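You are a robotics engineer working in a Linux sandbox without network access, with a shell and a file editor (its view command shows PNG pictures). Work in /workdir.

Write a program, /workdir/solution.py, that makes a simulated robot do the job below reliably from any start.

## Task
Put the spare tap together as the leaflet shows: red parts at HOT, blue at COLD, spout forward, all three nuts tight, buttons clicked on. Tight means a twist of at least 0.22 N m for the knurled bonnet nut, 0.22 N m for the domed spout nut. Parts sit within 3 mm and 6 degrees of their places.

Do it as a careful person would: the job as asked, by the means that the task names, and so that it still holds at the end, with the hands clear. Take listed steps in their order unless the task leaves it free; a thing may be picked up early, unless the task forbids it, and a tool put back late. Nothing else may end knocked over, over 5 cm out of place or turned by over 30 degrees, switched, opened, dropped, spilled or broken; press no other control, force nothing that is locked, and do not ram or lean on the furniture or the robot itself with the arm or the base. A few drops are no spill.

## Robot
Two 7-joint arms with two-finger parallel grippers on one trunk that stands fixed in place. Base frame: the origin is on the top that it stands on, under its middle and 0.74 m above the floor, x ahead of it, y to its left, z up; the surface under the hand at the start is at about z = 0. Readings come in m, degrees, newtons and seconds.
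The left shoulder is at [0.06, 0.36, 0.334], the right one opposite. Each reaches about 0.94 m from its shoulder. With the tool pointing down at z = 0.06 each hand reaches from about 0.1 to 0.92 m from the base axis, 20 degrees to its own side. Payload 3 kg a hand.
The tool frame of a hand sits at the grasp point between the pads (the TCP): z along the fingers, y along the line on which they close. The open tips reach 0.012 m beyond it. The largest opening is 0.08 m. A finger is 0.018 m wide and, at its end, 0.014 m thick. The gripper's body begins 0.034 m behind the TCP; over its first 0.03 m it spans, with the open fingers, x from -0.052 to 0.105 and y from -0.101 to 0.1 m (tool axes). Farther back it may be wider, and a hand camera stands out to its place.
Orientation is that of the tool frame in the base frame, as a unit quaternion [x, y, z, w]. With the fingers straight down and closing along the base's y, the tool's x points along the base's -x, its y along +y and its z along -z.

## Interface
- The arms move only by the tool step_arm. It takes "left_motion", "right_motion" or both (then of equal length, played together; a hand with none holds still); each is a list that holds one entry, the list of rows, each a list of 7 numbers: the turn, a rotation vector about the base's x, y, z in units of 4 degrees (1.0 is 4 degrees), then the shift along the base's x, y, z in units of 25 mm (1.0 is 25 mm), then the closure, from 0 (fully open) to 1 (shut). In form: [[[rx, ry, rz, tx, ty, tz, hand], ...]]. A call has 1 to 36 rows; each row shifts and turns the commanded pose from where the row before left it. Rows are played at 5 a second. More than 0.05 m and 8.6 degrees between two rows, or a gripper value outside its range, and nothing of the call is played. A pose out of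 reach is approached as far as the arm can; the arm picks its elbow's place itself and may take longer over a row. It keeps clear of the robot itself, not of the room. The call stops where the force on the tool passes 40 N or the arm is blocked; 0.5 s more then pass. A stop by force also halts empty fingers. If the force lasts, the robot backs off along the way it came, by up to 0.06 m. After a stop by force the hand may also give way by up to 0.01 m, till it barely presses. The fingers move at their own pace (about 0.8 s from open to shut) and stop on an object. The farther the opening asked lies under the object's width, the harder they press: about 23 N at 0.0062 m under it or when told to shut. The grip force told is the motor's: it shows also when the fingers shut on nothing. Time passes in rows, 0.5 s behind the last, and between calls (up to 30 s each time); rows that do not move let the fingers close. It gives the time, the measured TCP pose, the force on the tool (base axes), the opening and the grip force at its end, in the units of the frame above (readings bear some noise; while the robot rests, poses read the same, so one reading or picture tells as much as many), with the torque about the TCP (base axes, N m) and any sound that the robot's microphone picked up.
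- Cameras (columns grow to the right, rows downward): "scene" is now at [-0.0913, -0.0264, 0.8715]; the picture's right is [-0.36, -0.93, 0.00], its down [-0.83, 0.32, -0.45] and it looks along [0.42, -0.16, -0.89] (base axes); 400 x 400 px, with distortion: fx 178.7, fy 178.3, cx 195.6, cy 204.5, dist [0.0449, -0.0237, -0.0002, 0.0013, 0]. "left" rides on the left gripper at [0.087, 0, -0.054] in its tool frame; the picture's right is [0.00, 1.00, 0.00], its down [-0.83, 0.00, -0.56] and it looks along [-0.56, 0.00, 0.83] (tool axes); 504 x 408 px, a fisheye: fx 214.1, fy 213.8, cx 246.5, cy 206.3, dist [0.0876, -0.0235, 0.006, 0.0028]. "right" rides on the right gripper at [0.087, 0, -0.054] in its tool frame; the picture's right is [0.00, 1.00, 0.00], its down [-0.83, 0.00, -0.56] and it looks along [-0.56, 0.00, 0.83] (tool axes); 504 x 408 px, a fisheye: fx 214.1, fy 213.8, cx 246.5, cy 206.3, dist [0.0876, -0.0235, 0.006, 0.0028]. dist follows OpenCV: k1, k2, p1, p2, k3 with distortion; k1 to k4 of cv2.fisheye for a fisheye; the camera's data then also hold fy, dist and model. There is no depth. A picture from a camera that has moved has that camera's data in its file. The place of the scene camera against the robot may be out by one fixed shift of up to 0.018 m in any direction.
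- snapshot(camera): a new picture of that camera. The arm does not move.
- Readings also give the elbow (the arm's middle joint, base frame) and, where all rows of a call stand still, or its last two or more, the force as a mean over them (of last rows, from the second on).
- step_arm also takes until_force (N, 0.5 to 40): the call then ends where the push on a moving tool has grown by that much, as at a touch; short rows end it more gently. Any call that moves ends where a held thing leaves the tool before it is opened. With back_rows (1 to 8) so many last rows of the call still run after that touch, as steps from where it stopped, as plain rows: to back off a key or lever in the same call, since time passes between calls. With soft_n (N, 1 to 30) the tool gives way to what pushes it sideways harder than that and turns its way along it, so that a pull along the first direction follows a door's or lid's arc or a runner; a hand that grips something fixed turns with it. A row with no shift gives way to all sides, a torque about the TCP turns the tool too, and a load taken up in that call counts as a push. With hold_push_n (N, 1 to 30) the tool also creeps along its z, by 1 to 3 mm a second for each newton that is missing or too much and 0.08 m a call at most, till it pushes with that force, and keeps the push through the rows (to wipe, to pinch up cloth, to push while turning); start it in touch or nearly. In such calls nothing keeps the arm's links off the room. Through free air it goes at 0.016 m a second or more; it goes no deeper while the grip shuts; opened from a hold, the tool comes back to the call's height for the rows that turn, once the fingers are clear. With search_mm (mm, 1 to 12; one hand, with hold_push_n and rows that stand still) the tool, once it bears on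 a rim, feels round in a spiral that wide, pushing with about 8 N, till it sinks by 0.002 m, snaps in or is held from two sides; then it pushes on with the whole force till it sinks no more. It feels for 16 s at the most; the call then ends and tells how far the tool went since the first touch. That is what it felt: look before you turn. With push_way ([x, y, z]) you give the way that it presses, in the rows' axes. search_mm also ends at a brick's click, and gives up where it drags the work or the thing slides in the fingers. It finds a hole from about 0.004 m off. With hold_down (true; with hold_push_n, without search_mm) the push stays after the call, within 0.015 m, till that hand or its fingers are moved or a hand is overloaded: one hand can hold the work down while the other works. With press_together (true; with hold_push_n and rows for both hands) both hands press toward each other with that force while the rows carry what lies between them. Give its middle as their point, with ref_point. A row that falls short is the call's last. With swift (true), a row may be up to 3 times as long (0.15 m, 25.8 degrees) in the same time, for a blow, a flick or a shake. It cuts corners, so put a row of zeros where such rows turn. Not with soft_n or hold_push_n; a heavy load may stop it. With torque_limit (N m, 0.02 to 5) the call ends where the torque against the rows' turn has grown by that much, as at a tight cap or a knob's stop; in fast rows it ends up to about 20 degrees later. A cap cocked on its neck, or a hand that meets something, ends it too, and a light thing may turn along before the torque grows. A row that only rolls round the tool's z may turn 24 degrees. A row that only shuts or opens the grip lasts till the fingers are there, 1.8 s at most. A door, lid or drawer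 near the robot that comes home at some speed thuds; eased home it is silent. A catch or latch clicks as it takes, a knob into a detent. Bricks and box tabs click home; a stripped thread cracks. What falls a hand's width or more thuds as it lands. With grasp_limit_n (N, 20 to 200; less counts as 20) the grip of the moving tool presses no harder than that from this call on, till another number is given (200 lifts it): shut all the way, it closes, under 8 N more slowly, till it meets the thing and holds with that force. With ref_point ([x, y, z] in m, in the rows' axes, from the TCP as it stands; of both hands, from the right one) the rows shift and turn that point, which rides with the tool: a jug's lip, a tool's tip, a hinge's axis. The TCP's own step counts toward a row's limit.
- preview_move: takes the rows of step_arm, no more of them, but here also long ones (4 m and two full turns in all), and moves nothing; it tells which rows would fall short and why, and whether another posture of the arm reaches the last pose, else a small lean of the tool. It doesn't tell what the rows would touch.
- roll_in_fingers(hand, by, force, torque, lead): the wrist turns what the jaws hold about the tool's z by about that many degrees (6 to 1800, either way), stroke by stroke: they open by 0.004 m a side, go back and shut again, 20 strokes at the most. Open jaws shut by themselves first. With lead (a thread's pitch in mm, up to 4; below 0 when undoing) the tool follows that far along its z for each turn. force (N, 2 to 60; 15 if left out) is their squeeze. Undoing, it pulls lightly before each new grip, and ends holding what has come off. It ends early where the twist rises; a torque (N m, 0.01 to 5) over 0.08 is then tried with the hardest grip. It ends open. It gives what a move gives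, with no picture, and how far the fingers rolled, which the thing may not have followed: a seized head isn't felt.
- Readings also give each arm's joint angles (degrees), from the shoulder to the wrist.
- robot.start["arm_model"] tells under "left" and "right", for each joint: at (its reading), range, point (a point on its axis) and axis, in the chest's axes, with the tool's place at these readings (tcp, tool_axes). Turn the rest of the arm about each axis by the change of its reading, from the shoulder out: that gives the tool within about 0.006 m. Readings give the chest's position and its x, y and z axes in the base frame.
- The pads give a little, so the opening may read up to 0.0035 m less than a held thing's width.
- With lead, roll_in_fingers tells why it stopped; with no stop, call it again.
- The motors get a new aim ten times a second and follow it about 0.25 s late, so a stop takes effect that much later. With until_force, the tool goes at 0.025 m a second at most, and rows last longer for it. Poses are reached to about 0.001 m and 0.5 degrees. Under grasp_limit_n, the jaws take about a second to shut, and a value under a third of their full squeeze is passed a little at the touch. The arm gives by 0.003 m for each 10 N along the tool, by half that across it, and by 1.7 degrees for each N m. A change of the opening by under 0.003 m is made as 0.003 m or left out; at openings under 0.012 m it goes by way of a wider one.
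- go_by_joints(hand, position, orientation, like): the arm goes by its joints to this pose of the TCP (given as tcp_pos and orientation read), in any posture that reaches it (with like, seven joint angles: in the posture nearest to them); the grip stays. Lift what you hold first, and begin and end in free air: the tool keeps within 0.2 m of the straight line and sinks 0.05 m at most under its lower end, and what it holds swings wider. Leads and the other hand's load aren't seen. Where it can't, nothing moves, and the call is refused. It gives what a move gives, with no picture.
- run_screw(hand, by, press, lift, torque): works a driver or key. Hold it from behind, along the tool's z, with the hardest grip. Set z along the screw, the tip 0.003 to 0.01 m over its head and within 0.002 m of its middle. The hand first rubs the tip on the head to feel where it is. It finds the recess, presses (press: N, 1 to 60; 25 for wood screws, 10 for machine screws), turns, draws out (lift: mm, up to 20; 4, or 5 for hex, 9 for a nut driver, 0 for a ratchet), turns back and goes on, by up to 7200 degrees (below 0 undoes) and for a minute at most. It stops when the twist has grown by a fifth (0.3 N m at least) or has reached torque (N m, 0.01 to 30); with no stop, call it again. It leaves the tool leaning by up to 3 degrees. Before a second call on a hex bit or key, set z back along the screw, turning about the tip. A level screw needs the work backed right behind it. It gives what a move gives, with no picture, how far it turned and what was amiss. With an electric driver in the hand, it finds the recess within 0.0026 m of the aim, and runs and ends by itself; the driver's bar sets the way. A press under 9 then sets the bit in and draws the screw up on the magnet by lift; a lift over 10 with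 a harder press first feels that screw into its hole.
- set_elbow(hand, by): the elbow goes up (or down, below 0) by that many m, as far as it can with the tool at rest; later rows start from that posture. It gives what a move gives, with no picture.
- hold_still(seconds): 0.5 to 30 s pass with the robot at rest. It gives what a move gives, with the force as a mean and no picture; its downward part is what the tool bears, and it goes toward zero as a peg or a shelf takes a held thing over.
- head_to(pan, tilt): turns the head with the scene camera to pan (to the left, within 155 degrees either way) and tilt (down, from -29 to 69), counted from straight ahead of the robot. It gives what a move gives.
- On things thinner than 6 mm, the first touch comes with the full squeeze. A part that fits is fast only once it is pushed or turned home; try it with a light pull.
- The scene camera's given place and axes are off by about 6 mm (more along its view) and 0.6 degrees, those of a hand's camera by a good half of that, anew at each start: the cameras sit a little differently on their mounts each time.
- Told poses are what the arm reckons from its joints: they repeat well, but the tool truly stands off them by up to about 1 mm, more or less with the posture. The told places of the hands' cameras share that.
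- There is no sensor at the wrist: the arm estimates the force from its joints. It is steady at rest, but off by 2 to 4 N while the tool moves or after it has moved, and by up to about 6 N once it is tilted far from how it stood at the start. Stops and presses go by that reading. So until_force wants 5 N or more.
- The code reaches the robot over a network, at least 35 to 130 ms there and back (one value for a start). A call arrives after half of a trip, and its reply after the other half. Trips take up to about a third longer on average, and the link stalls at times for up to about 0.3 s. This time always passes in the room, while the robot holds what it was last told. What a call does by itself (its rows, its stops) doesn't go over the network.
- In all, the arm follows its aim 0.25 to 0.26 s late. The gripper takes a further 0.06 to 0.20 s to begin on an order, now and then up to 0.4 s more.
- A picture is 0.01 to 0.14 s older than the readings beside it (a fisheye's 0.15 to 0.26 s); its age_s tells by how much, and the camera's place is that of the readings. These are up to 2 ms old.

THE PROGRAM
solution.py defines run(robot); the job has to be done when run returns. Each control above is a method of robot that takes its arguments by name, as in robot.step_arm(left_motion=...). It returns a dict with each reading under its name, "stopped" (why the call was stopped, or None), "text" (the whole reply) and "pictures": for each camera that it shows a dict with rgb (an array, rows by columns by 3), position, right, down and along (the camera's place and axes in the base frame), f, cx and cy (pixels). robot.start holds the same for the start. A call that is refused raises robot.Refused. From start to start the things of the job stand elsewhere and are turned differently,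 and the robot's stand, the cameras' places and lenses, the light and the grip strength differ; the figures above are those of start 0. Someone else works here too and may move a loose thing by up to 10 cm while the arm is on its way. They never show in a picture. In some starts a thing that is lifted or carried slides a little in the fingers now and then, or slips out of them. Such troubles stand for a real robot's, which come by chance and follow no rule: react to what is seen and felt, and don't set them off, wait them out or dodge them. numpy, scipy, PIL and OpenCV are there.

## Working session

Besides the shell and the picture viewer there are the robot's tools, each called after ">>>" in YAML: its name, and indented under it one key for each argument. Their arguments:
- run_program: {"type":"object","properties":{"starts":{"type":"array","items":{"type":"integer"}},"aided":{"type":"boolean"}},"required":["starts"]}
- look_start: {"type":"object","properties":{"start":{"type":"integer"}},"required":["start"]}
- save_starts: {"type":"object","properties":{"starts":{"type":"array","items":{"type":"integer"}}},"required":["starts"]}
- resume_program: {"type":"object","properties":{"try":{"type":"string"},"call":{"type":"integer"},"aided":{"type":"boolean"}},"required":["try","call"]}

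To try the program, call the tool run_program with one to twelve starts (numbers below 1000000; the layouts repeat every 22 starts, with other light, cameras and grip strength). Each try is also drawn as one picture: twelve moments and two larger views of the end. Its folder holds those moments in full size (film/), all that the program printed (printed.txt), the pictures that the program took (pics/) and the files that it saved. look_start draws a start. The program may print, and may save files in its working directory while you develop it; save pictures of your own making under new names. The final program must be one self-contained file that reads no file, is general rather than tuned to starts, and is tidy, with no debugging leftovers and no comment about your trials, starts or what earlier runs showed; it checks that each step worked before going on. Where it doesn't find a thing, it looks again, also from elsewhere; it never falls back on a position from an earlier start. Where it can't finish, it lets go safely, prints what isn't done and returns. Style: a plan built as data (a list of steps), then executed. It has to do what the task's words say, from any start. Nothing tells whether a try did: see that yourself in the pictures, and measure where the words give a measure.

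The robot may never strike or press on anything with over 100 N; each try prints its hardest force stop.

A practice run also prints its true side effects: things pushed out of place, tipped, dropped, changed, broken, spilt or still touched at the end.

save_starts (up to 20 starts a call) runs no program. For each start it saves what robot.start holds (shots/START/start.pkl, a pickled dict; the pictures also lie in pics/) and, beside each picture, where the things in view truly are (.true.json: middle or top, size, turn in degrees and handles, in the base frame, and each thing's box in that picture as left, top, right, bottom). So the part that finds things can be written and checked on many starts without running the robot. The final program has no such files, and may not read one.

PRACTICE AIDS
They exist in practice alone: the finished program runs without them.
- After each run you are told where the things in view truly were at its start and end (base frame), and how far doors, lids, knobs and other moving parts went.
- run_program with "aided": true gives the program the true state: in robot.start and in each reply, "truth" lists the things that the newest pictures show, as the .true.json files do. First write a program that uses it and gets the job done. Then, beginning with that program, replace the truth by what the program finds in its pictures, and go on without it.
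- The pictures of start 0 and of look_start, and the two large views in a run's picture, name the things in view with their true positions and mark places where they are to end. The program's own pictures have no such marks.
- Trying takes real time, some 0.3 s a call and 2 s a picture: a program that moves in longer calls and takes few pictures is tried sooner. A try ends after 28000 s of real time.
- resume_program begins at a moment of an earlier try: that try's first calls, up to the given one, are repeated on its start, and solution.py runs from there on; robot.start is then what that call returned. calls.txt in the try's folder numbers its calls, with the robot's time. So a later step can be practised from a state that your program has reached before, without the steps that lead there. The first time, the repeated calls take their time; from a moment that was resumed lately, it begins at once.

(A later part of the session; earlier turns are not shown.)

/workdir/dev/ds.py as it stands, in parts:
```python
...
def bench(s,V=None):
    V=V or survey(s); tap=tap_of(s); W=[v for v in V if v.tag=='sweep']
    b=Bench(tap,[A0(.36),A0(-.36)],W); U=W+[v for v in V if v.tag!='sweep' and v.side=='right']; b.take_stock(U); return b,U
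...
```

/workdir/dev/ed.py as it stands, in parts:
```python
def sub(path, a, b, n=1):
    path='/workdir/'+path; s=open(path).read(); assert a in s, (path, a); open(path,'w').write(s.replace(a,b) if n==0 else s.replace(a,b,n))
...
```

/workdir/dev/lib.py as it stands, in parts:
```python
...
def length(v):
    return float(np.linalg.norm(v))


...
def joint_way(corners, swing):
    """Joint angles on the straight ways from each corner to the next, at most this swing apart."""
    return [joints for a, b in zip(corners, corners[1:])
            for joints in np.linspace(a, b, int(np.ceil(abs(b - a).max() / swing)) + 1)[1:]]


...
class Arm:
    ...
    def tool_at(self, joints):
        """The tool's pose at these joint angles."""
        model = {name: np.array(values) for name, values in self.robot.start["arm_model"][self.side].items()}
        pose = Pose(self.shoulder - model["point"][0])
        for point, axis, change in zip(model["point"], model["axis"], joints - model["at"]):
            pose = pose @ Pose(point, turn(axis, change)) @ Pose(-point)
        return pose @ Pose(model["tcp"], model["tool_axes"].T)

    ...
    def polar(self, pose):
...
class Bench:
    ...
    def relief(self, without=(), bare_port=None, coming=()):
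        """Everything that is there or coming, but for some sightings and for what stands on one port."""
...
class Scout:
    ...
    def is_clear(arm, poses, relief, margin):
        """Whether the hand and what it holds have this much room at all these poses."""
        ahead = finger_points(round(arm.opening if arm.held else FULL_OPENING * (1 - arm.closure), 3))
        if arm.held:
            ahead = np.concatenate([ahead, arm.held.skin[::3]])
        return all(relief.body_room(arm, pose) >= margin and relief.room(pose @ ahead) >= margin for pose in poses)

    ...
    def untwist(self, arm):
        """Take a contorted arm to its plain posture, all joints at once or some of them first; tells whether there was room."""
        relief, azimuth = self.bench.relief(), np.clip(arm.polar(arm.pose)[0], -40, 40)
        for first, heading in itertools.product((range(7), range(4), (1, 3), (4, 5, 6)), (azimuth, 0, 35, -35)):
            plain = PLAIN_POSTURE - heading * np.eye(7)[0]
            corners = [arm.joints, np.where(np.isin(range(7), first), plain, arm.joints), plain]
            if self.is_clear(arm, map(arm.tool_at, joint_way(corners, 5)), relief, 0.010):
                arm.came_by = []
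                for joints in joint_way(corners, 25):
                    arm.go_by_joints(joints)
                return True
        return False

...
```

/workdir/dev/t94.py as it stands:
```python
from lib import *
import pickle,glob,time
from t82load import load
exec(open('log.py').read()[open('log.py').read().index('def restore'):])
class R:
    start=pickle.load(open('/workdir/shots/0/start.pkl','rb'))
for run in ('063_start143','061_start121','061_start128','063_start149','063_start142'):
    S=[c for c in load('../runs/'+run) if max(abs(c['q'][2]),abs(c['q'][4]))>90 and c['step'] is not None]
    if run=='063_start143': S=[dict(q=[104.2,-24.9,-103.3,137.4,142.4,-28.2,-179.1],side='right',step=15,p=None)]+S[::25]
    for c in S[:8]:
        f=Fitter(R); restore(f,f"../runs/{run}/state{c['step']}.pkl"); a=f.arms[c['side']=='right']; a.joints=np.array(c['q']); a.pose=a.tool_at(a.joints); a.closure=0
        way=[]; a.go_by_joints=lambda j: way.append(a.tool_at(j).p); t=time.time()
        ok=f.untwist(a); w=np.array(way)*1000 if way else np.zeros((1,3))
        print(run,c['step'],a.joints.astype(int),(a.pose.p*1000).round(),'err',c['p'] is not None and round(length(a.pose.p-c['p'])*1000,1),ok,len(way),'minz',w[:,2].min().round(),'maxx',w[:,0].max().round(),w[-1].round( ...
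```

```bash
cd /workdir; cat src/k_fit.py src/l_plan.py src/m_run.py; sed -n 262,325p src/j_handle.py
```

```text
# ---------------------------------------------------------------- fitting the parts

@dataclass(frozen=True)
class Aim:
    """What the camera finds on a port: a shape round its axis, from which height up, and its tone."""
    shape: Shape
    low: float
    tone: object

    @property
    def top(self):
        return self.shape.skin[:, 2].max()


@dataclass(frozen=True, eq=False)
class Step:
    """One part onto one port.

    The part's foot is led down to the height rests, pushed with so many newtons, and belongs at the height home.
    It gets there by that push, with a click, by a drop or by screwing. A swivel turns the fitted spout forward,
    and pushes it down if it has stuck on its way, at a height up to rests.
    """
    kind: Kind
    port: str
    aim: Aim
    rests: float
    home: float
    push: float = 6.0
    by: str = "push"

    @property
    def name(self):
        place = "facing forward" if self.by == "swivel" else "on the post" if self.port == "post" else f"at {self.port.upper()}"
        return f"{self.kind.name} {place}"

    def placed(self, tap):
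        """The part as it is to end."""
        return Sighting(self.kind, tap @ Pose(PORTS[self.port] * (1, 1, 0) + UP * self.home, turn("z", 180)))


THREAD_PITCH = 1.5 * MM
THREAD_TURN = 1000  # at least, from where a nut takes to where it is home
HOVER = 0.028
STROKE = 135        # the wrist's twist either side of its middle while screwing
NUT_DRAG = 2.8      # the domed nut takes the spout this far round with it as it comes tight
POST_TOP = Shape.turned([(102, 103.1, 12.35)], [(103.1, 7.4)])


def port_colours(view, axis, low, high):
    """The colours on the side of a brass port that faces the camera, in level arcs between two heights."""
    toward = unit((view.pose.p - axis) * (1, 1, 0))
    arc = np.array([turn("z", angle) @ toward * PORT_RADIUS for angle in range(-35, 36, 7)])
    return view.colours(axis + arc + np.multiply.outer(np.arange(low, high, 0.002), UP)[:, None])[0]


def shows_home(view, step, axis):
    """Whether a picture shows the part on its place: by its colour, or else by how much of the brass port it hides."""
    look, top, hides = step.kind.look, PORTS[step.port][2], step.home + step.kind.height
    if look.tone in (red, blue):
        scores = silhouette([view], look.face, Pose(axis + UP * step.home), look.tone, look.contrast, level_shifts(0.003))
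        return scores.max() > 0.3
    bare = goldenness(port_colours(view, axis, hides + 0.005, top - 0.001)) > 0.08
    hidden = brass(port_colours(view, axis, DECK + 0.002, min(hides - 0.005, top))) < 0.25
    return step.kind.radius < PORT_RADIUS or (all(bare.mean(1) > 0.4) and hidden.sum() >= 0.7 * hidden.size)


def came_tight(strokes, turned):
    """Whether a nut is at the end of its thread, by the last strokes' angles and by how far it was turned in all.

    It then stops two strokes in a row at once; a weak grip may slip instead, and is stopped only now and then.
    """
    at_once = len(strokes) > 1 and max(strokes[-2:]) < 45
    now_and_then = sum(angle < 1.7 * STROKE for angle in strokes[1:][-4:]) > 1
    return at_once and turned > THREAD_TURN or now_and_then and turned > THREAD_TURN + 500


class Fitter(Handler):
    """Carries out the steps of the plan."""

    def __init__(self, robot):
        super().__init__(robot)
        self.axes = {}      # by step, of the port on which its part has been left
        self.turned = collections.Counter()     # by step, how far its nut has been screwed
        self.step = None    # the one in hand
        self.judged = []    # sightings that are known to be out of the way of the steps to come
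        self.lost = []      # parts that are yet to be looked for, as they were last known
        self.troubled = False

    def attitudes(self, step, axis, grasp, relief):
        """A part's orientations on its port that leave the hand room in this grasp, the best first."""
        arm, options = self.worker, []
        for yaw in range(130, 231, 10) if step.kind is SPOUT else range(0, 360, 10):
            R = self.bench.tap.R @ turn("z", yaw + NUT_DRAG)
            pose = Pose(axis + UP * step.rests, R) @ grasp
            hover = pose + UP * (step.aim.top + HOVER - step.rests)
            room = relief.body_room(arm, pose)
            if room >= 0.002 and arm.reaches(pose) and arm.reaches(hover):
                twist = STROKE if step.by == "screw" else arm.twist(arm.pose) / 2
                cost = abs(yaw - 180) / 5 if step.kind is SPOUT else abs(arm.twist(pose) - twist) / 60
                options.append((cost + BODY_COST[room] + 4 * ramp(min(map(arm.spare_reach, (pose, hover))), 0.01, 0), R))
        return [R for _, R in sorted(options, key=lambda option: option[0])]

    def come_over(self, step, axis, grasp):
        """Take the hand to where it holds a part over its port in this grasp; gives the part's orientation."""
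        relief = self.bench.relief(bare_port=step.port)
        for R in self.attitudes(step, axis, grasp, relief)[:6]:
            if self.try_go(self.worker, Pose(axis + UP * (step.aim.top + HOVER), R) @ grasp, relief):
                return R
        raise Trouble(f"the hand has no room for the {step.name}")

    def sight_port(self, step, axis):
        """The port's axis as the camera sees it past what the hand holds."""
        arm = self.worker
        views = self.look_twice(arm, axis, self.bench.relief(bare_port=step.port))
        self.check_grip(arm)
        for view in views:
            view.blank(view.tool @ arm.held.skin)
        pose, share = fit_pose(views, step.aim.shape, Pose(axis), upright(views), (5, 3, 2, 1.5),
                               creases=False, tone=step.aim.tone, spacing=0.7 * MM, lowest=step.aim.low)
        return pose.p * (1, 1, 0) if share > 0.1 and length(pose.p - axis) < 0.006 else axis

    def lower(self, step, axis, R):
        """Lead the part down onto its place and push it home; gives the port's axis."""
        arm, axis = self.worker, self.sight_port(step, axis)

        def with_foot_at(height):
            return Pose(axis + UP * height, R) @ arm.held.pose.inverse()

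        def is_down():
            return "snap" in arm.heard if step.by == "click" else (arm.pose @ arm.held.pose).p[2] < step.rests + 0.003
        arm.move(with_foot_at(step.aim.top + 0.006), 0.012)
        arm.heard = ""
        for attempt, push in enumerate(step.push * vec(1, 1.4, 1.4)):
            if attempt == 2:
                arm.play([arm.pose] * 2, hold_push_n=8, search_mm=4, push_way=[0, 0, -1])
            if not is_down():
                arm.feel(with_foot_at(step.rests - (step.by != "drop") * (0.002 + 0.0003 * push)), push, 1.5 * MM)
            if is_down() or not arm.grips():
                break
        self.check_grip(arm)
        if not is_down():
            raise Trouble(f"the {step.name} does not go in")
        return axis

    def line_up(self, axis, R, height):
        """Hold the spout's hub upright over its post by looks down the bore; gives the post's axis."""
        arm, shifts = self.worker, level_shifts(0.005, 0.15 * MM)
        for _ in range(4):
            arm.move(Pose(axis + UP * height, R) @ arm.held.pose.inverse(), 0.008)
            view = arm.look()
            spout = hub_in_view(view, view.tool @ arm.held.pose)
            if spout is None:
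                raise Trouble("the spout's hub is not where the hand should hold it")
            arm.held.pose = arm.pose.inverse() @ spout
            axis = axis + shifts[silhouette([view], POST_TOP, Pose(axis), None, 12, shifts).argmax()]
            if length((spout.p - axis)[:2]) < 0.5 * MM and angle_between(spout.R[:, 2], UP) < 0.8:
                break
        return axis

    def lower_spout(self, step, axis, R):
        """Lead the spout's hub down its post till it is home, or at least safely on; gives the post's axis."""
        arm = self.worker
        for _ in range(3):
            for clearance in (HOVER, 0.007):
                axis = self.line_up(axis, R, step.aim.top + clearance)
            for _ in range(2):
                if not arm.feel(Pose(axis + UP * step.rests, R) @ arm.held.pose.inverse(), step.push, 1.5 * MM):
                    break
            self.check_grip(arm)
            if (arm.pose @ arm.held.pose).p[2] < step.aim.top - 0.018:
                return axis
        raise Trouble("the spout does not go onto its post")

    def press_home(self, step, axis):
        """Push a part that is stuck on its port down: a button by its top, the others with a fingertip on either side."""
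        arm, top = self.worker, max(step.home + step.kind.height, 0.076)
        arm.closure = 0.97 if step.by == "click" else 1 - 2 * (PORT_RADIUS + 0.002) / FULL_OPENING
        grasp = Pose(UP * 0.012, pointing_down())
        R = self.come_over(replace(step, kind=RING, rests=top), axis, grasp)
        arm.feel(Pose(axis + UP * (top - 0.003 - 0.0003 * step.push), R) @ grasp, max(step.push, 12), 2 * MM)
        self.withdraw(arm)

    def screw(self, step, axis):
        """Run the nut down its thread in strokes of the wrist until it resists, and tighten it till the pads slip."""
        arm, grip = self.worker, step.kind.grip
        grasp = part_grasp(step.kind, 0, 0)
        low = step.home + grasp.p[2] + 0.001

        def stroke(twist, height, stride, **options):
            start, angle = arm.pose, twist - arm.twist(arm.pose)
            shift = vec(*axis[:2], height) - start.p
            count = int(max(abs(angle) / stride, length(shift) / MM)) + 1
            arm.play([Pose(start.p + shift * k / count, turn("z", angle * k / count) @ start.R)
                      for k in range(1, count + 1)], **options)
            return arm.twist(start) - arm.twist(arm.pose)

        def take_hold():
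            arm.set_opening(grip.width + 1.4 * PLAY)
            stroke(STROKE, low + THREAD_PITCH * 0.6, 22)
            self.close_on(arm, Sighting(step.kind, grasp.inverse()), squeeze=32)
        if not arm.held:
            arm.closure = 1 - (grip.width + 1.4 * PLAY) / FULL_OPENING
            arm.feel(Pose(axis + UP * step.rests, self.come_over(step, axis, grasp)) @ grasp, 8, 4 * MM)
            take_hold()
        strokes = []
        while not came_tight(strokes, self.turned[step]):
            if len(strokes) == 12:
                raise Trouble(f"the {step.name} does not come tight")
            lead = (arm.twist(arm.pose) + STROKE) / 360 * THREAD_PITCH
            strokes.append(stroke(-STROKE, arm.pose.p[2] - lead, 12, give=4, torque_limit=0.35))
            self.turned[step] += strokes[-1]
            take_hold()
        stroke(STROKE - 70, low, 4, give=4)

    def confirm(self, step, axis):
        """See that the part is on its place; a second and third look are from other sides."""
        view = self.worker.look()
        for heading in (150, 210):
            if view and shows_home(view, step, axis):
                return
            if step.by == "drop":
                self.press_home(step, axis)
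            view = self.peek(axis, heading, 0.1)
        if not (view and shows_home(view, step, axis)):
            self.lost.append(step.placed(self.bench.tap))
            raise Trouble(f"the {step.name} does not show on its place")

    def sight_fitted_spout(self, spout, home, lift):
        """Bring the record of the spout on its post up to date; its foot may be above its home by as much as lift."""
        views = [view for heading in (100, 260) for view in [self.peek(spout.middle, heading, 0.1)] if view]
        pose = views and spout_on_post(views, Pose(home, turn("z", bearing(spout.pose.R[:, 0]))), lift)
        if not pose:
            raise Trouble("the spout does not show on its post")
        spout.pose = pose

    def swing(self, spout, angle):
        """Take the fitted spout by its tube and turn it round the post."""
        relief = self.bench.relief(without=[spout])
        poses = [Pose(spout.pose.p, turn("z", part) @ spout.pose.R) for part in np.linspace(0, angle, int(abs(angle) / 2) + 2)]
        for approach in itertools.islice(unlike(self.approaches(spout)), 60):
            arm, path = approach.arm, [pose @ approach.grasp for pose in poses]
            arm.closure = 1 - (SPOUT.grip.width + PLAY) / FULL_OPENING
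            if (all(map(arm.reaches, path)) and self.is_clear(arm, path, relief, 0.002)
                    and self.try_go(arm, arm.within_reach(path[0] + UP * LIFT), relief, path)):
                break
        else:
            raise Trouble("no arm finds a way to turn the spout")
        if not arm.feel(path[0], 8, 4 * MM):
            arm.set_opening(SPOUT.grip.width - 0.001)
            arm.play(path + path[-1:], give=4, until_force=20)
            arm.set_opening(SPOUT.grip.width + PLAY)
            spout.pose = poses[-1]
        self.withdraw(arm)

    def swivel(self, step):
        """See that the spout is down on its post and faces forward, and put right what is not so."""
        spout = next(seen for seen in self.bench.fitted if seen.kind is SPOUT)
        nut = next((done for done in self.axes if done.kind is DOMED_NUT), None)
        goal = step.placed(self.bench.tap).pose
        for attempt, leeway in enumerate((1.8, 2.5, 4, 5) if nut else (1.1, 1.1, 1.1, 1.5, 2, 3)):
            self.sight_fitted_spout(spout, goal.p, step.rests - step.home)
            angle = wrap(bearing(goal.R[:, 0]) + NUT_DRAG * (not nut) - bearing(spout.pose.R[:, 0]))
            if attempt < 3 and min(spout.pose.p[2], step.rests) > step.home + 0.005:
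                self.press_home(step, goal.p * (1, 1, 0))
            elif abs(angle) > leeway:
                self.swing(spout, angle)
                if nut:
                    self.finish(nut)
            else:
                return
        raise Trouble("the spout does not come to its place")

    def finish(self, step):
        """Screw a part on if it is a nut, let go of it and check it."""
        arm = self.worker
        try:
            if step.by == "screw":
                self.screw(step, self.axes[step])
        finally:
            if arm.held:
                self.let_go(arm)
        self.withdraw(arm)
        if step.kind is not SPOUT:
            self.confirm(step, self.axes[step])

    def note_fitted(self, step, axis, R):
        self.axes[step] = axis
        self.bench.fitted.append(Sighting(step.kind, Pose(axis + UP * step.home, R)))

    def find_all(self, plan):
        """See where the parts of all steps are."""
        self.assembled = [step.placed(self.bench.tap) for step in plan if step.by != "swivel"]
        for kind in (SPOUT, *KINDS):
            self.find(kind, sum(seen.kind is kind for seen in self.assembled))

    def clear_the_way(self):
        """Move aside the parts that the hand could hardly take up once the steps before theirs are done."""
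        bench, coming = self.bench, self.assembled[len(self.axes):]
        bench.upset &= {seen.kind for seen in coming}
        bench.loose = [seen for seen in bench.loose if seen.examined or seen.kind in bench.upset]
        for kind in (SPOUT, *KINDS):
            turns = [index for index, seen in enumerate(coming) if seen.kind is kind]
            for _ in range(3 * len(turns)):
                seen = next((seen for seen in bench.sightings(kind)[:len(turns)] if seen not in self.judged), None)
                if seen is None or turns == [0]:
                    break
                later = least_cost(self.approaches(seen, coming=coming[:turns[-1]]))
                if later > AWKWARD and not seen.examined:
                    self.examine(seen)
                elif later > AWKWARD:
                    self.move_aside(seen, min(later - 4, 2 * AWKWARD))
                self.judged.append(seen)

    def carry_out(self, step):
        """Do what is left to do of a step."""
        if step is not self.step:
            self.searched.clear()
        self.step = step
        if step.by == "swivel":
            return self.swivel(step)
        if step not in self.axes:
            self.clear_the_way()
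            self.fetch(step.kind)
            axis = step.placed(self.bench.tap).pose.p * (1, 1, 0)
            R = self.come_over(step, axis, self.worker.held.pose.inverse())
            self.note_fitted(step, (self.lower_spout if step.kind is SPOUT else self.lower)(step, axis, R), R)
        self.finish(step)

    def trace(self, lost):
        """Look for a lost part. One that was lost at its port and shows nowhere else is taken to be on it."""
        bench, step = self.bench, self.step
        goal = step.placed(bench.tap).pose if step and step.kind is lost.kind else None

        def at_the_port(seen):
            return goal is not None and length((seen.pose.p - goal.p)[:2]) < 0.008

        def count_elsewhere():
            return sum(seen.score > LIKELY and not at_the_port(seen) for seen in bench.sightings(lost.kind))
        known, self.searched[lost.kind] = count_elsewhere(), 0
        bench.upset |= {lost.kind} - {SPOUT}
        self.look_for(lost)
        for seen in bench.sightings(lost.kind):
            if not seen.examined and seen.score < SURE:
                self.examine(seen)
        if at_the_port(lost) and count_elsewhere() > known and step in self.axes:
            del self.axes[step], bench.fitted[-1]
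        elif at_the_port(lost) and count_elsewhere() <= known and step not in self.axes:
            if lost.kind is SPOUT:
                self.sight_fitted_spout(Sighting(SPOUT, goal), goal.p, SPOUT.height)
            bench.loose = [seen for seen in bench.loose if not at_the_port(seen)]
            self.note_fitted(step, goal.p * (1, 1, 0), goal.R)
            if step.push > 10:
                self.press_home(step, self.axes[step])

    def recover(self):
        """Back off after a trouble, set down what a hand still holds and look for what it has lost."""
        for arm in self.arms:
            arm.play([arm.pose] * 3)
            if arm.held and not arm.grips():
                self.lost.append(self.let_go(arm))
            if arm.pose.p[2] < 0.16:
                self.withdraw(arm)
        for arm in self.arms:
            if arm.held:
                self.set_aside(arm)
            self.park(arm)
        while self.lost:
            self.trace(self.lost.pop())

    def insist(self, action, *arguments):
        """Do something, and after a trouble try again a few times; tells whether it was done."""
        for _ in range(10):
            try:
                if self.troubled and self.bench:
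                    self.recover()
                self.troubled = False
                action(*arguments)
                return True
            except Exception as trouble:    # a refused call or a fit that fails is a trouble like any other
                self.troubled = True
                print(f"Trouble: {trouble}.")
        return False

    def stand_down(self):
        """Take the hands out of the way."""
        for arm in self.arms if self.bench else ():
            self.park(arm)

    def let_everything_go(self):
        """Lower what a hand still holds till it touches, and open the hand."""
        for arm in self.arms:
            if arm.held:
                arm.feel(arm.pose + UP * -arm.pose.p[2], 6, 4 * MM)
                self.let_go(arm)
                arm.play(straight(arm.pose, arm.pose + UP * 0.1))


# ---------------------------------------------------------------- the plan

SIDES = {"hot": red, "cold": blue}
VALVE = Aim(Shape.turned([(50, 61.4, 12.7)]), 0.052, yellowness)
FLANGE = {side: Aim(Shape.turned([(62, 64.5, 12.1), (64.5, 106.6, 4.4)]), 0.062, colour) for side, colour in SIDES.items()}
STEM = {side: Aim(FLANGE[side].shape, 0.072, colour) for side, colour in SIDES.items()}
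STEM_END = {side: Aim(Shape.turned([(100, 106.6, 4.4)]), 0.102, colour) for side, colour in SIDES.items()}
POST = Aim(Shape.turned([(50, 103.1, 12.35)]), 0.07, yellowness)
POST_END = Aim(POST.shape, 0.097, yellowness)

PLAN = [
    *(Step(SEAT, side, VALVE, 0.0565, 0.036, by="drop") for side in SIDES),
    Step(RED_CARTRIDGE, "hot", VALVE, 0.048, 0.048),
    Step(BLUE_CARTRIDGE, "cold", VALVE, 0.048, 0.048),
    *(Step(BONNET_NUT, side, FLANGE[side], 0.056, 0.052, by="screw") for side in SIDES),
    *(Step(KNOB, side, STEM[side], 0.070, 0.070, push=12) for side in SIDES),
    Step(RED_BUTTON, "hot", STEM_END["hot"], 0.102, 0.102, push=16, by="click"),
    Step(BLUE_BUTTON, "cold", STEM_END["cold"], 0.102, 0.102, push=16, by="click"),
    Step(DIVERTER, "post", POST, 0.080, 0.080),
    Step(RING, "post", POST, 0.088, 0.050, by="drop"),
    Step(SPOUT, "post", POST, 0.062, 0.058, by="drop"),
    Step(SPOUT, "post", POST, 0.088, 0.058, by="swivel"),
    Step(RING, "post", POST_END, 0.088, 0.088),
    Step(SPOUT, "post", POST_END, 0.058, 0.058, by="swivel"),
    Step(DOMED_NUT, "post", POST_END, 0.100, 0.096, by="screw"),
    Step(SPOUT, "post", POST_END, 0.058, 0.058, by="swivel"),
]


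def run(robot):
    fitter, left_to_do = Fitter(robot), list(PLAN)
    if fitter.insist(fitter.survey):
        fitter.insist(fitter.find_all, PLAN)
        while left_to_do and fitter.insist(fitter.carry_out, left_to_do[0]):
            left_to_do.pop(0)
    if not fitter.insist(fitter.stand_down):
        fitter.let_everything_go()
    for step in left_to_do:
        print(f"Not done: {step.name}.")
    if not left_to_do:
        print("The tap is assembled.")
                for arm in self.arms:
                    cost = max(self.arm_cost(arm, pose + shift, others) for shift in shifts[::5]) + then + room
                    cost += 5 * bears + 2 * AWKWARD * scrapes + distance / 0.02 + self.clutter_cost(seen, pose, fingers)
                    cost += 8 * abs(np.sin(np.radians(2 * (bearing(pose.R[:, 1]) - heading)))) * (seen.kind not in (RING, SPOUT))
                    if cost < np.inf:
                        entry = seen.pose.inverse() @ pose
                        found.append(Approach(cost, arm, entry, opening, shove=way + unit(way) * 0.004, bears=bears))
        return sorted(found, key=lambda approach: approach.cost)

    def look_closely(self, arm, seen, relief):
        """The part as the hand's camera sees it now, or None if it is not there."""
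        views = self.look_twice(arm, seen.middle, relief)
        if seen.kind is SPOUT:
            now = fit_spout(views, seen.pose, (3, 2))
            return now if now.score > FAINT and length(now.middle - seen.middle) < 0.006 else None
        self.bench.screen(views)
        views = [view for view in views if view.shows(seen.middle[None])[0]] or views
        now = sight_among(views, seen.kind, [seen.pose], 0.006)[0] if seen.fallen else sight_again(views, seen)
        return now if now.score > (FAINT if seen.fallen else 0.36) else None

    def come_down(self, seen, approaches):
        """Bring a hand down to a part by the first approach that has a way; gives that, or None if the part has gone."""
        bench, kind = self.bench, seen.kind
        relief, everything = bench.relief(without=[seen]), bench.relief()
        for approach in itertools.islice(unlike(approaches), 40):
            arm = approach.arm
            arm.closure = 1 - max(kind.grip.width + PLAY, approach.opening) / FULL_OPENING
            hover, goal = approach.hover(seen), approach.goal(seen)
            slant = [pose for pose in straight(hover, goal, 0.006) if length((pose.p - goal.p)[:2]) > 0.003]
            onward = [goal] if approach.shove is None else [goal, goal + approach.shove, hover + approach.shove]
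            if self.is_clear(arm, slant, everything, GRAZE) and self.try_go(arm, hover, relief, onward):
                break
            arm.snags.append((goal, 2 * AWKWARD))
        else:
            seen.score *= 0.8
            raise Trouble(f"no arm finds a way to the {kind.name}")
        if now := self.look_closely(arm, seen, relief):
            seen.pose = now.pose
        elif all(length(place - seen.middle) > 0.006 for place in self.missed):
            self.missed.append(seen.middle)
            bench.forget(seen)
            self.look_for(seen)
            return None
        goal = approach.goal(seen)
        arm.closure = 1 - approach.opening / FULL_OPENING
        arm.move(approach.hover(seen))
        touched = arm.feel(goal, 8, 4 * MM)
        if arm.pose.p[2] > goal.p[2] + (0.002 if touched else 0.004):
            arm.snags.append((goal, AWKWARD if touched else 3 * AWKWARD))
            raise Trouble(f"the hand does not get down to the {kind.name}")
        bench.forget(seen)
        return approach

    def take(self, seen, approaches):
        """Take up a part; gives the approach by which that was done, or None if the part has gone."""
        approach = self.come_down(seen, approaches)
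        if approach:
            arm = approach.arm
            short = arm.pose.R.T @ (approach.goal(seen).p - arm.pose.p)
            self.close_on(arm, replace(seen, pose=approach.grasp.inverse() + short))
            arm.move(arm.pose + UP * 0.004)
            arm.move(approach.hover(seen), 0.012)
            self.check_grip(arm)
        return approach
```

```bash
cd /workdir; export OMP_NUM_THREADS=1 OPENBLAS_NUM_THREADS=1; PYTHONPATH=dev python - <<'E'
from ed import *
sub('i_scout.py','''        relief, azimuth = self.bench.relief(), np.clip(arm.polar(arm.pose)[0], -40, 40)
''','''        relief, azimuth = self.bench.relief(), np.clip(arm.polar(arm.pose)[0], -40, 40)
        other = self.other(arm).pose.p
        berth = min(length(arm.pose.p - other) - 0.01, 0.3)
''')
sub('i_scout.py','''            if self.is_clear(arm, map(arm.tool_at, joint_way(corners, 5)), relief, 0.010):
''','''            path = [arm.tool_at(joints) for joints in joint_way(corners, 5)]
            if all(length(pose.p - other) > berth for pose in path) and self.is_clear(arm, path, relief, 0.010):
''')
E
dev/build.sh dev/lib.py; dev/build.sh solution.py; cp solution.py /tmp/solution_16a.py; awk 'length>130' solution.py; python -m pyflakes solution.py 2>&1 | head; (cd dev; timeout 100 python t94.py | head -5)
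```

```text
python3.13: No module named pyflakes
063_start143 15 [ 104  -24 -103  137  142  -28 -179] [ 442. -399.  153.] err False True 6 minz 205.0 maxx 586.0 [ 415. -324.  346.] 0.0s
063_start143 0 [-96  -8 123 158  18  28 -10] [ 377. -222.   79.] err 0.3 True 5 minz 100.0 maxx 433.0 [ 417. -360.  346.] 0.0s
063_start143 15 [  93   -2 -137  149   29   62   24] [ 348. -533.  143.] err 0.9 True 6 minz 138.0 maxx 399.0 [ 366. -177.  346.] 0.0s
063_start143 15 [ 152   19 -153  163   25   42   36] [ 387. -367.  172.] err 0.6 False 0 minz 0.0 maxx 0.0 [0. 0. 0.] 0.1s
063_start143 15 [  94   -1 -138  149   30   62   24] [ 348. -530.  143.] err 0.5 True 6 minz 138.0 maxx 398.0 [ 367. -178.  346.] 0.0s
Traceback (most recent call last):
  File "<stdin>", line 2, in <module>
  File "/workdir/dev/ed.py", line 2, in sub
    path='/workdir/'+path; s=open(path).read(); assert a in s, (path, a); open(path,'w').write(s.replace(a,b) if n==0 else s.replace(a,b,n))
                             ~~~~^^^^^^
FileNotFoundError: [Errno 2] No such file or directory: '/workdir/i_scout.py'
```

```bash
cd /workdir; export OMP_NUM_THREADS=1 OPENBLAS_NUM_THREADS=1; PYTHONPATH=dev python - <<'E'
from ed import *
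sub('src/i_scout.py','''        relief, azimuth = self.bench.relief(), np.clip(arm.polar(arm.pose)[0], -40, 40)
''','''        relief, azimuth = self.bench.relief(), np.clip(arm.polar(arm.pose)[0], -40, 40)
        other = self.other(arm).pose.p
        berth = min(length(arm.pose.p - other) - 0.01, 0.3)
''')
sub('src/i_scout.py','''            if self.is_clear(arm, map(arm.tool_at, joint_way(corners, 5)), relief, 0.010):
''','''            path = [arm.tool_at(joints) for joints in joint_way(corners, 5)]
            if all(length(pose.p - other) > berth for pose in path) and self.is_clear(arm, path, relief, 0.010):
''')
E
dev/build.sh dev/lib.py; dev/build.sh solution.py; cp solution.py /tmp/solution_16a.py; awk 'length>130' solution.py; (cd dev; timeout 100 python t94.py | head -5)
```

```text
063_start143 15 [ 104  -24 -103  137  142  -28 -179] [ 442. -399.  153.] err False True 6 minz 205.0 maxx 586.0 [ 417. -360.  346.] 0.0s
063_start143 0 [-96  -8 123 158  18  28 -10] [ 377. -222.   79.] err 0.3 True 5 minz 100.0 maxx 433.0 [ 417. -360.  346.] 0.0s
063_start143 15 [  93   -2 -137  149   29   62   24] [ 348. -533.  143.] err 0.9 True 6 minz 138.0 maxx 419.0 [ 417. -360.  346.] 0.0s
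063_start143 15 [ 152   19 -153  163   25   42   36] [ 387. -367.  172.] err 0.6 False 0 minz 0.0 maxx 0.0 [0. 0. 0.] 0.2s
063_start143 15 [  94   -1 -138  149   30   62   24] [ 348. -530.  143.] err 0.5 True 6 minz 138.0 maxx 418.0 [ 417. -360.  346.] 0.0s
```

>>> run_program:
  starts: [178,180,181,182,183,188]

```text
start 178: the program ran to its end; ended at 1553 s after 879 calls; force stops 0; side effects: none; picture: runs/067_start178/film.png
truly, at the start (base frame, m): rubber valve seat middle [0.435, 0.088, 0.006], turned 179.0 degrees; red cartridge middle [0.428, 0.002, 0.03], turned 25.0 degrees; acrylic knob middle [0.152, -0.006, 0.016], turned 55.0 degrees; rubber valve seat middle [0.331, 0.191, 0.006], turned 13.0 degrees; blue cartridge middle [0.174, -0.07, 0.03], turned -30.0 degrees; acrylic knob middle [0.608, 0.101, 0.016], turned -24.0 degrees; spray diverter middle [0.255, -0.301, 0.017], turned 78.0 degrees; nylon bearing ring middle [0.324, -0.172, 0.004], turned -116.0 degrees; nylon bearing ring middle [0.17, -0.305, 0.004], turned 154.0 degrees; swivel spout middle [0.276, -0.472, 0.026], turned 175.0 degrees; knurled bonnet nut middle [0.319, 0.134, 0.008], turned -137.0 degrees; red index button middle [0.344, -0.233, 0.005], turned 114.0 degrees; knurled bonnet nut middle [0.328, 0.059, 0.008], turned 29.0 degrees; blue index button middle [0.351, -0.347, 0.005], turned -154.0 degrees; domed spout nut middle [0.446, 0.154, 0.013], turned -159.0 degrees; tap leaflet middle [0.604, -0.191, 0.133], turned -95.0 degrees
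truly, at the end (base frame, m): acrylic knob middle [0.441, -0.098, 0.086], turned -7.0 degrees; acrylic knob middle [0.44, -0.302, 0.086], turned 20.0 degrees; nylon bearing ring middle [0.17, -0.305, 0.004], turned 154.0 degrees; swivel spout middle [0.359, -0.203, 0.091], turned -88.0 degrees; knurled bonnet nut middle [0.44, -0.098, 0.06], turned -89.0 degrees; knurled bonnet nut middle [0.44, -0.302, 0.06], turned 55.0 degrees; blue index button middle [0.44, -0.302, 0.107], turned -151.0 degrees; domed spout nut middle [0.446, 0.154, 0.013], turned -159.0 degrees; can opener shell middle [0.31, 0.558, 0.054], turned -90.0 degrees; shaft holder middle [0.31, 0.805, 0.01], turned -90.0 degrees; large drive gear middle [0.395, 0.76, 0.009], turned -90.0 degrees; iron foot weight middle [0.45, 0.55, 0.016], turned 0.0 degrees; spout rest middle [0.321, -0.439, 0.023], turned -83.0 degrees
Trouble: no arm finds a way to the bearing ring.
Trouble: no arm finds a way to the bearing ring.
Trouble: no arm finds a way to the bearing ring.
Trouble: no arm finds a way to the bearing ring.
Trouble: no arm finds a way to the bearing ring.
Trouble: no arm finds a way to the bearing ring.
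Trouble: no arm finds a way to the bearing ring.
Trouble: no arm finds a way to the bearing ring.
Trouble: no arm finds a way to the bearing ring.
Trouble: no arm finds a way to the bearing ring.
Not done: bearing ring on the post.
Not done: spout facing forward.
Not done: domed nut on the post.
Not done: spout facing forward.

start 180: the program ran to its end; ended at 1244 s after 871 calls; force stops 0; side effects: none; picture: runs/067_start180/film.png
truly, at the start (base frame, m): rubber valve seat middle [0.394, 0.085, 0.006], turned 125.0 degrees; red cartridge middle [0.441, 0.133, 0.03], turned 166.0 degrees; acrylic knob middle [0.357, 0.016, 0.016], turned 153.0 degrees; blue cartridge middle [0.441, 0.247, 0.03], turned -59.0 degrees; acrylic knob middle [0.092, 0.022, 0.016], turned 121.0 degrees; spray diverter middle [0.448, 0.043, 0.017], turned -118.0 degrees; nylon bearing ring middle [0.173, -0.149, 0.004], turned -20.0 degrees; nylon bearing ring middle [0.333, -0.123, 0.004], turned -70.0 degrees; swivel spout middle [0.318, -0.424, 0.045], turned -113.0 degrees; knurled bonnet nut middle [0.175, 0.035, 0.008], turned -161.0 degrees; red index button middle [0.314, -0.174, 0.005], turned 18.0 degrees; knurled bonnet nut middle [0.33, 0.122, 0.008], turned 10.0 degrees; blue index button middle [0.204, -0.206, 0.005], turned 54.0 degrees; domed spout nut middle [0.563, 0.109, 0.013], turned 54.0 degrees; tap leaflet middle [0.613, -0.173, 0.133], turned -89.0 degrees; can opener leaflet middle [0.629, 0.44, 0.133], turned -90.0 degrees
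truly, at the end (base frame, m): rubber valve seat middle [0.44, -0.047, 0.042], turned 107.0 degrees; red cartridge middle [0.44, -0.048, 0.078], turned 149.0 degrees; acrylic knob middle [0.44, -0.048, 0.086], turned 136.0 degrees; blue cartridge middle [0.44, -0.252, 0.078], turned -96.0 degrees; acrylic knob middle [0.44, -0.252, 0.086], turned 166.0 degrees; spray diverter middle [0.441, -0.15, 0.097], turned -145.0 degrees; nylon bearing ring middle [0.441, -0.15, 0.092], turned -79.0 degrees; swivel spout middle [0.36, -0.15, 0.094], turned -91.0 degrees; knurled bonnet nut middle [0.44, -0.048, 0.06], turned -109.0 degrees; red index button middle [0.44, -0.048, 0.107], turned 61.0 degrees; knurled bonnet nut middle [0.44, -0.252, 0.06], turned 27.0 degrees; blue index button middle [0.44, -0.252, 0.107], turned 36.0 degrees; domed spout nut middle [0.44, -0.15, 0.109], turned 28.0 degrees; can opener shell middle [0.31, 0.608, 0.054], turned -90.0 degrees; iron foot weight middle [0.45, 0.6, 0.016], turned 0.0 degrees; large drive gear middle [0.395, 0.81, 0.009], turned -90.0 degrees
Trouble: the knob at COLD does not go in.
Trouble: the right arm was stopped: stopped in row 11 (right hand): the held thing left the tool; the commanded pose is now the measured one.
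The tap is assembled.

start 181: the program ran to its end; ended at 1516 s after 970 calls; force stops 1, the hardest at 40 N; side effects: none; picture: runs/067_start181/film.png
truly, at the start (base frame, m): rubber valve seat middle [0.304, 0.07, 0.006], turned 167.0 degrees; red cartridge middle [0.237, 0.111, 0.03], turned 160.0 degrees; acrylic knob middle [0.077, -0.165, 0.016], turned 84.0 degrees; rubber valve seat middle [0.296, -0.01, 0.006], turned 4.0 degrees; blue cartridge middle [0.399, 0.13, 0.03], turned -3.0 degrees; acrylic knob middle [0.288, -0.071, 0.016], turned -149.0 degrees; spray diverter middle [0.237, 0.194, 0.017], turned -7.0 degrees; nylon bearing ring middle [0.156, -0.152, 0.004], turned 76.0 degrees; nylon bearing ring middle [0.198, -0.262, 0.004], turned 11.0 degrees; swivel spout middle [0.256, -0.348, 0.029], turned 179.0 degrees; knurled bonnet nut middle [0.136, 0.112, 0.008], turned 93.0 degrees; red index button middle [0.245, -0.143, 0.005], turned -40.0 degrees; knurled bonnet nut middle [0.343, 0.249, 0.008], turned -145.0 degrees; blue index button middle [0.314, -0.217, 0.005], turned 23.0 degrees; domed spout nut middle [0.368, 0.069, 0.013], turned -62.0 degrees; tap leaflet middle [0.565, -0.152, 0.133], turned -94.0 degrees
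truly, at the end (base frame, m): acrylic knob middle [0.39, -0.048, 0.086], turned 128.0 degrees; blue cartridge middle [0.39, -0.251, 0.078], turned -34.0 degrees; acrylic knob middle [0.39, -0.252, 0.086], turned 143.0 degrees; nylon bearing ring middle [0.391, -0.15, 0.092], turned 36.0 degrees; swivel spout middle [0.31, -0.15, 0.094], turned -90.0 degrees; knurled bonnet nut middle [0.39, -0.252, 0.06], turned -174.0 degrees; domed spout nut middle [0.39, -0.15, 0.109], turned 19.0 degrees; can opener shell middle [0.26, 0.608, 0.054], turned -90.0 degrees; iron foot weight middle [0.4, 0.6, 0.016], turned 0.0 degrees; pump leaflet middle [0.579, -0.727, 0.133], turned -90.0 degrees; percolator leaflet middle [0.579, -0.952, 0.523], turned -90.0 degrees
Trouble: the bonnet nut at HOT does not go in.
Trouble: the right arm was stopped: stopped in row 3 (right hand): the held thing left the tool; the commanded pose is now the measured one.
Trouble: the hand has no room for the knob at HOT.
Trouble: the domed nut on the post does not go in.
The tap is assembled.

start 182: the program ran to its end; ended at 1180 s after 865 calls; force stops 0; side effects: none; picture: runs/067_start182/film.png
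truly, at the start (base frame, m): rubber valve seat middle [0.506, -0.08, 0.006], turned -101.0 degrees; acrylic knob middle [0.347, 0.212, 0.016], turned 40.0 degrees; rubber valve seat middle [0.302, -0.172, 0.006], turned -9.0 degrees; blue cartridge middle [0.337, -0.049, 0.03], turned -144.0 degrees; acrylic knob middle [0.602, 0.123, 0.016], turned 82.0 degrees; nylon bearing ring middle [0.259, -0.224, 0.004], turned -29.0 degrees; nylon bearing ring middle [0.254, -0.297, 0.004], turned -51.0 degrees; swivel spout middle [0.326, -0.43, 0.026], turned -180.0 degrees; knurled bonnet nut middle [0.355, 0.132, 0.008], turned 103.0 degrees; red index button middle [0.392, -0.314, 0.005], turned -96.0 degrees; knurled bonnet nut middle [0.394, 0.067, 0.008], turned 166.0 degrees; blue index button middle [0.346, -0.315, 0.005], turned -95.0 degrees; domed spout nut middle [0.458, 0.076, 0.013], turned -43.0 degrees; spout rest middle [0.344, -0.395, 0.023], turned -89.0 degrees; tap leaflet middle [0.629, -0.15, 0.133], turned -90.0 degrees; pump leaflet middle [0.629, -0.727, 0.133], turned -90.0 degrees
truly, at the end (base frame, m): rubber valve seat middle [0.441, -0.251, 0.042], turned -72.0 degrees; acrylic knob middle [0.44, -0.048, 0.086], turned -17.0 degrees; rubber valve seat middle [0.44, -0.048, 0.042], turned -21.0 degrees; blue cartridge middle [0.441, -0.252, 0.078], turned 169.0 degrees; acrylic knob middle [0.44, -0.252, 0.086], turned 124.0 degrees; nylon bearing ring middle [0.44, -0.15, 0.054], turned 33.0 degrees; nylon bearing ring middle [0.441, -0.15, 0.092], turned -41.0 degrees; swivel spout middle [0.36, -0.151, 0.094], turned -89.0 degrees; knurled bonnet nut middle [0.44, -0.252, 0.06], turned 139.0 degrees; red index button middle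 [0.44, -0.047, 0.107], turned -84.0 degrees; knurled bonnet nut middle [0.44, -0.048, 0.06], turned -50.0 degrees; blue index button middle [0.441, -0.252, 0.107], turned -92.0 degrees; domed spout nut middle [0.44, -0.15, 0.109], turned 41.0 degrees; can opener shell middle [0.31, 0.608, 0.054], turned -90.0 degrees; shaft holder middle [0.31, 0.855, 0.01], turned -90.0 degrees; iron foot weight middle [0.45, 0.6, 0.016], turned 0.0 degrees
The tap is assembled.

start 183: the program ran to its end; ended at 1588 s after 1048 calls; force stops 0; side effects: none; picture: runs/067_start183/film.png
truly, at the start (base frame, m): rubber valve seat middle [0.283, 0.109, 0.006], turned 93.0 degrees; red cartridge middle [0.11, -0.143, 0.03], turned 47.0 degrees; acrylic knob middle [0.321, 0.18, 0.016], turned 14.0 degrees; rubber valve seat middle [0.347, -0.151, 0.006], turned 78.0 degrees; blue cartridge middle [0.215, 0.059, 0.03], turned -149.0 degrees; acrylic knob middle [0.322, 0.055, 0.016], turned 109.0 degrees; spray diverter middle [0.34, -0.118, 0.017], turned 91.0 degrees; nylon bearing ring middle [0.244, -0.206, 0.004], turned 109.0 degrees; nylon bearing ring middle [0.312, -0.224, 0.004], turned 94.0 degrees; swivel spout middle [0.253, -0.364, 0.03], turned 48.0 degrees; knurled bonnet nut middle [0.144, 0.095, 0.008], turned -17.0 degrees; red index button middle [0.303, -0.311, 0.005], turned -55.0 degrees; knurled bonnet nut middle [0.447, 0.031, 0.008], turned -125.0 degrees; blue index button middle [0.359, -0.379, 0.005], turned -126.0 degrees; domed spout nut middle [0.458, 0.115, 0.013], turned 27.0 degrees; spout rest middle [0.317, -0.444, 0.023], turned -90.0 degrees
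truly, at the end (base frame, m): acrylic knob middle [0.44, -0.098, 0.086], turned -9.0 degrees; blue cartridge middle [0.44, -0.302, 0.078], turned 154.0 degrees; acrylic knob middle [0.44, -0.302, 0.086], turned 62.0 degrees; nylon bearing ring middle [0.44, -0.2, 0.054], turned 53.0 degrees; swivel spout middle [0.36, -0.201, 0.094], turned -90.0 degrees; knurled bonnet nut middle [0.44, -0.302, 0.06], turned -120.0 degrees; blue index button middle [0.44, -0.302, 0.107], turned -133.0 degrees; domed spout nut middle [0.44, -0.2, 0.109], turned 123.0 degrees; can opener shell middle [0.31, 0.558, 0.054], turned -90.0 degrees; iron foot weight middle [0.45, 0.55, 0.016], turned 0.0 degrees; spout rest middle [0.317, -0.444, 0.023], turned -90.0 degrees
Trouble: the bonnet nut at COLD does not go in.
Trouble: the right arm was stopped: stopped in row 3 (right hand): the held thing left the tool; the commanded pose is now the measured one.
Trouble: the right arm was stopped: stopped in row 5 (right hand): the held thing left the tool; the commanded pose is now the measured one.
The tap is assembled.

start 188: the program ran to its end; ended at 1309 s after 892 calls; force stops 0; side effects: none; picture: runs/067_start188/film.png
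truly, at the start (base frame, m): rubber valve seat middle [0.151, 0.02, 0.006], turned 167.0 degrees; acrylic knob middle [0.353, 0.063, 0.016], turned 80.0 degrees; rubber valve seat middle [0.248, 0.076, 0.006], turned 95.0 degrees; blue cartridge middle [0.185, -0.185, 0.03], turned -1.0 degrees; acrylic knob middle [0.425, 0.009, 0.016], turned -100.0 degrees; spray diverter middle [0.48, -0.002, 0.017], turned -171.0 degrees; nylon bearing ring middle [0.325, -0.076, 0.004], turned 149.0 degrees; nylon bearing ring middle [0.32, -0.169, 0.004], turned 138.0 degrees; swivel spout middle [0.37, -0.397, 0.032], turned -67.0 degrees; knurled bonnet nut middle [0.153, -0.03, 0.008], turned 54.0 degrees; red index button middle [0.322, -0.241, 0.005], turned -66.0 degrees; knurled bonnet nut middle [0.363, 0.191, 0.008], turned 46.0 degrees; blue index button middle [0.364, -0.306, 0.005], turned -70.0 degrees; domed spout nut middle [0.479, 0.119, 0.013], turned 144.0 degrees; tap leaflet middle [0.629, -0.2, 0.133], turned -90.0 degrees; spout rest middle [0.352, -0.445, 0.023], turned -90.0 degrees
truly, at the end (base frame, m): acrylic knob middle [0.44, -0.301, 0.086], turned 34.0 degrees; blue cartridge middle [0.44, -0.302, 0.078], turned -38.0 degrees; acrylic knob middle [0.441, -0.098, 0.086], turned -127.0 degrees; spray diverter middle [0.44, -0.2, 0.097], turned -158.0 degrees; nylon bearing ring middle [0.441, -0.2, 0.092], turned 155.0 degrees; nylon bearing ring middle [0.44, -0.2, 0.054], turned 79.0 degrees; swivel spout middle [0.36, -0.2, 0.094], turned -91.0 degrees; knurled bonnet nut middle [0.44, -0.302, 0.06], turned 50.0 degrees; red index button middle [0.44, -0.098, 0.107], turned -34.0 degrees; knurled bonnet nut middle [0.44, -0.098,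 0.06], turned 131.0 degrees; blue index button middle [0.44, -0.302, 0.107], turned -27.0 degrees; domed spout nut middle [0.44, -0.2, 0.109], turned -9.0 degrees; can opener shell middle [0.31, 0.558, 0.054], turned -90.0 degrees; iron foot weight middle [0.45, 0.55, 0.016], turned 0.0 degrees; spout rest middle [0.352, -0.445, 0.023], turned -90.0 degrees
The tap is assembled.
```

```bash
cd /workdir; awk '{print $1,$2,$4}' runs/067_start178/calls.txt | awk '{if($3!=p){if(p)printf "%s x%d (%s @%s); ",p,n,f,t; n=0; f=$1; t=$2} p=$3; n++} END{print p,n}' | tail -c 1800; ls runs/067_start178/pics | tail -5; cat dev/plain.py; ls -d runs/*_start{2,24,46,68,90,112,134,156} 2>/dev/null
```

```text
arm x3 (774 @1278.4); set_elbow x1 (777 @1292.3); step_arm x1 (778 @1293.1); snapshot x1 (779 @1293.1); step_arm x2 (780 @1295.1); snapshot x1 (782 @1296.0); step_arm x2 (783 @1297.7); snapshot x1 (785 @1298.6); step_arm x1 (786 @1301.4); set_elbow x1 (787 @1302.7); step_arm x1 (788 @1303.6); snapshot x1 (789 @1303.7); step_arm x2 (790 @1308.0); snapshot x1 (792 @1308.9); step_arm x1 (793 @1311.0); set_elbow x2 (794 @1311.9); step_arm x1 (796 @1313.5); snapshot x1 (797 @1313.6); step_arm x1 (798 @1317.8); set_elbow x2 (799 @1319.0); step_arm x1 (801 @1320.9); snapshot x1 (802 @1321.0); step_arm x2 (803 @1321.9); preview_move x1 (805 @1334.5); step_arm x2 (806 @1338.7); snapshot x1 (808 @1339.6); preview_move x1 (809 @1339.7); step_arm x1 (810 @1344.1); set_elbow x2 (811 @1345.0); preview_move x1 (813 @1345.9); step_arm x3 (814 @1354.5); snapshot x1 (817 @1358.8); preview_move x4 (818 @1359.0); step_arm x3 (822 @1387.2); preview_move x1 (825 @1390.2); step_arm x2 (826 @1398.0); set_elbow x2 (828 @1402.4); preview_move x5 (830 @1428.7); step_arm x2 (835 @1430.5); preview_move x1 (837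 @1461.9); step_arm x2 (838 @1463.3); preview_move x1 (840 @1464.6); step_arm x1 (841 @1468.0); set_elbow x2 (842 @1468.8); step_arm x1 (844 @1470.5); snapshot x1 (845 @1470.5); preview_move x1 (846 @1470.7); step_arm x2 (847 @1475.4); snapshot x1 (849 @1476.2); preview_move x1 (850 @1478.9); step_arm x2 (851 @1483.9); snapshot x1 (853 @1484.7); preview_move x1 (854 @1484.9); step_arm x1 (855 @1489.4); set_elbow x2 (856 @1490.4); preview_move x1 (858 @1491.4); step_arm x2 (859 @1499.2); set_elbow x2 (861 @1503.4); step_arm x1 (863 @1505.0); snapshot x1 (864 @1505.1); preview_move x7 (865 @1505.3); step_arm x3 (872 @1537.2); preview_move x1 (875 @1540.8); step_arm x2 (876 @1548.7); set_elbow 2
909_right.png
913_right.json
913_right.png
924_left.json
924_left.png
from lib import *
import glob,json,pickle,os
def pics(run):
    d=glob.glob('/workdir/runs/'+run+'*')[0]; out={}
    for f in glob.glob(d+'/pics/*.json'):
        n,side=f.split('/')[-1][:-5].split('_')
        if side!='scene' and int(n): out[int(n)]=(side,f)
    return dict(sorted(out.items()))
def view(P,n,opening=0.08,cor=np.zeros(6),gain=np.ones(3)):
    side,f=P[n]; c=json.load(open(f)); c['rgb']=cv2.imread(f[:-4]+'png')[...,::-1]
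    axes=np.array([c[k] for k in ('right','down','along')],float).T
    tool=Pose(np.array(c['position']),axes)@CAMERA_MOUNT.inverse()
    return View(c,tool.p,opening,cor,gain)
class A:
    def __init__(s,side): s.shoulder=vec(0.06,0.36 if side=='left' else -0.36,0.334)
def survey(run):
    P=pics(run); N=list(P); sweep=N[:11]
    views={s:[view(P,n) for n in sweep if P[n][0]==s] for s in ('left','right')}
    ev=views['left']+views['right']; tap=find_tap(ev); gain={};cor={}
    close={s:[view(P,n) for n in N[11:20] if P[n][0]==s] for s in views}
    for s in views:
        gain[s]=white_balance(views[s],tap)
        for v in views[s]+close[s]: v.balance(gain[s])
    for s,doubt in (('right',0.005),('left',0.0003)):
        cor[s],tap,share=calibrate(close[s]+nearest_views(views[s],tap.p,3),tap,doubt)
        for v in views[s]+close[s]: v.correct(cor[s])
    V=lambda n,op=0.08: view(P,n,op,cor[P[n][0]],gain[P[n][0]])
    b=Bench(tap,[A('left'),A('right')],ev)
    return P,V,b,ev+close['right']+[V(N[20])],cor,gain
runs/029_start2
runs/034_start2
runs/035_start2
runs/036_start2
runs/040_start2
runs/042_start2
runs/046_start2
runs/055_start90
```

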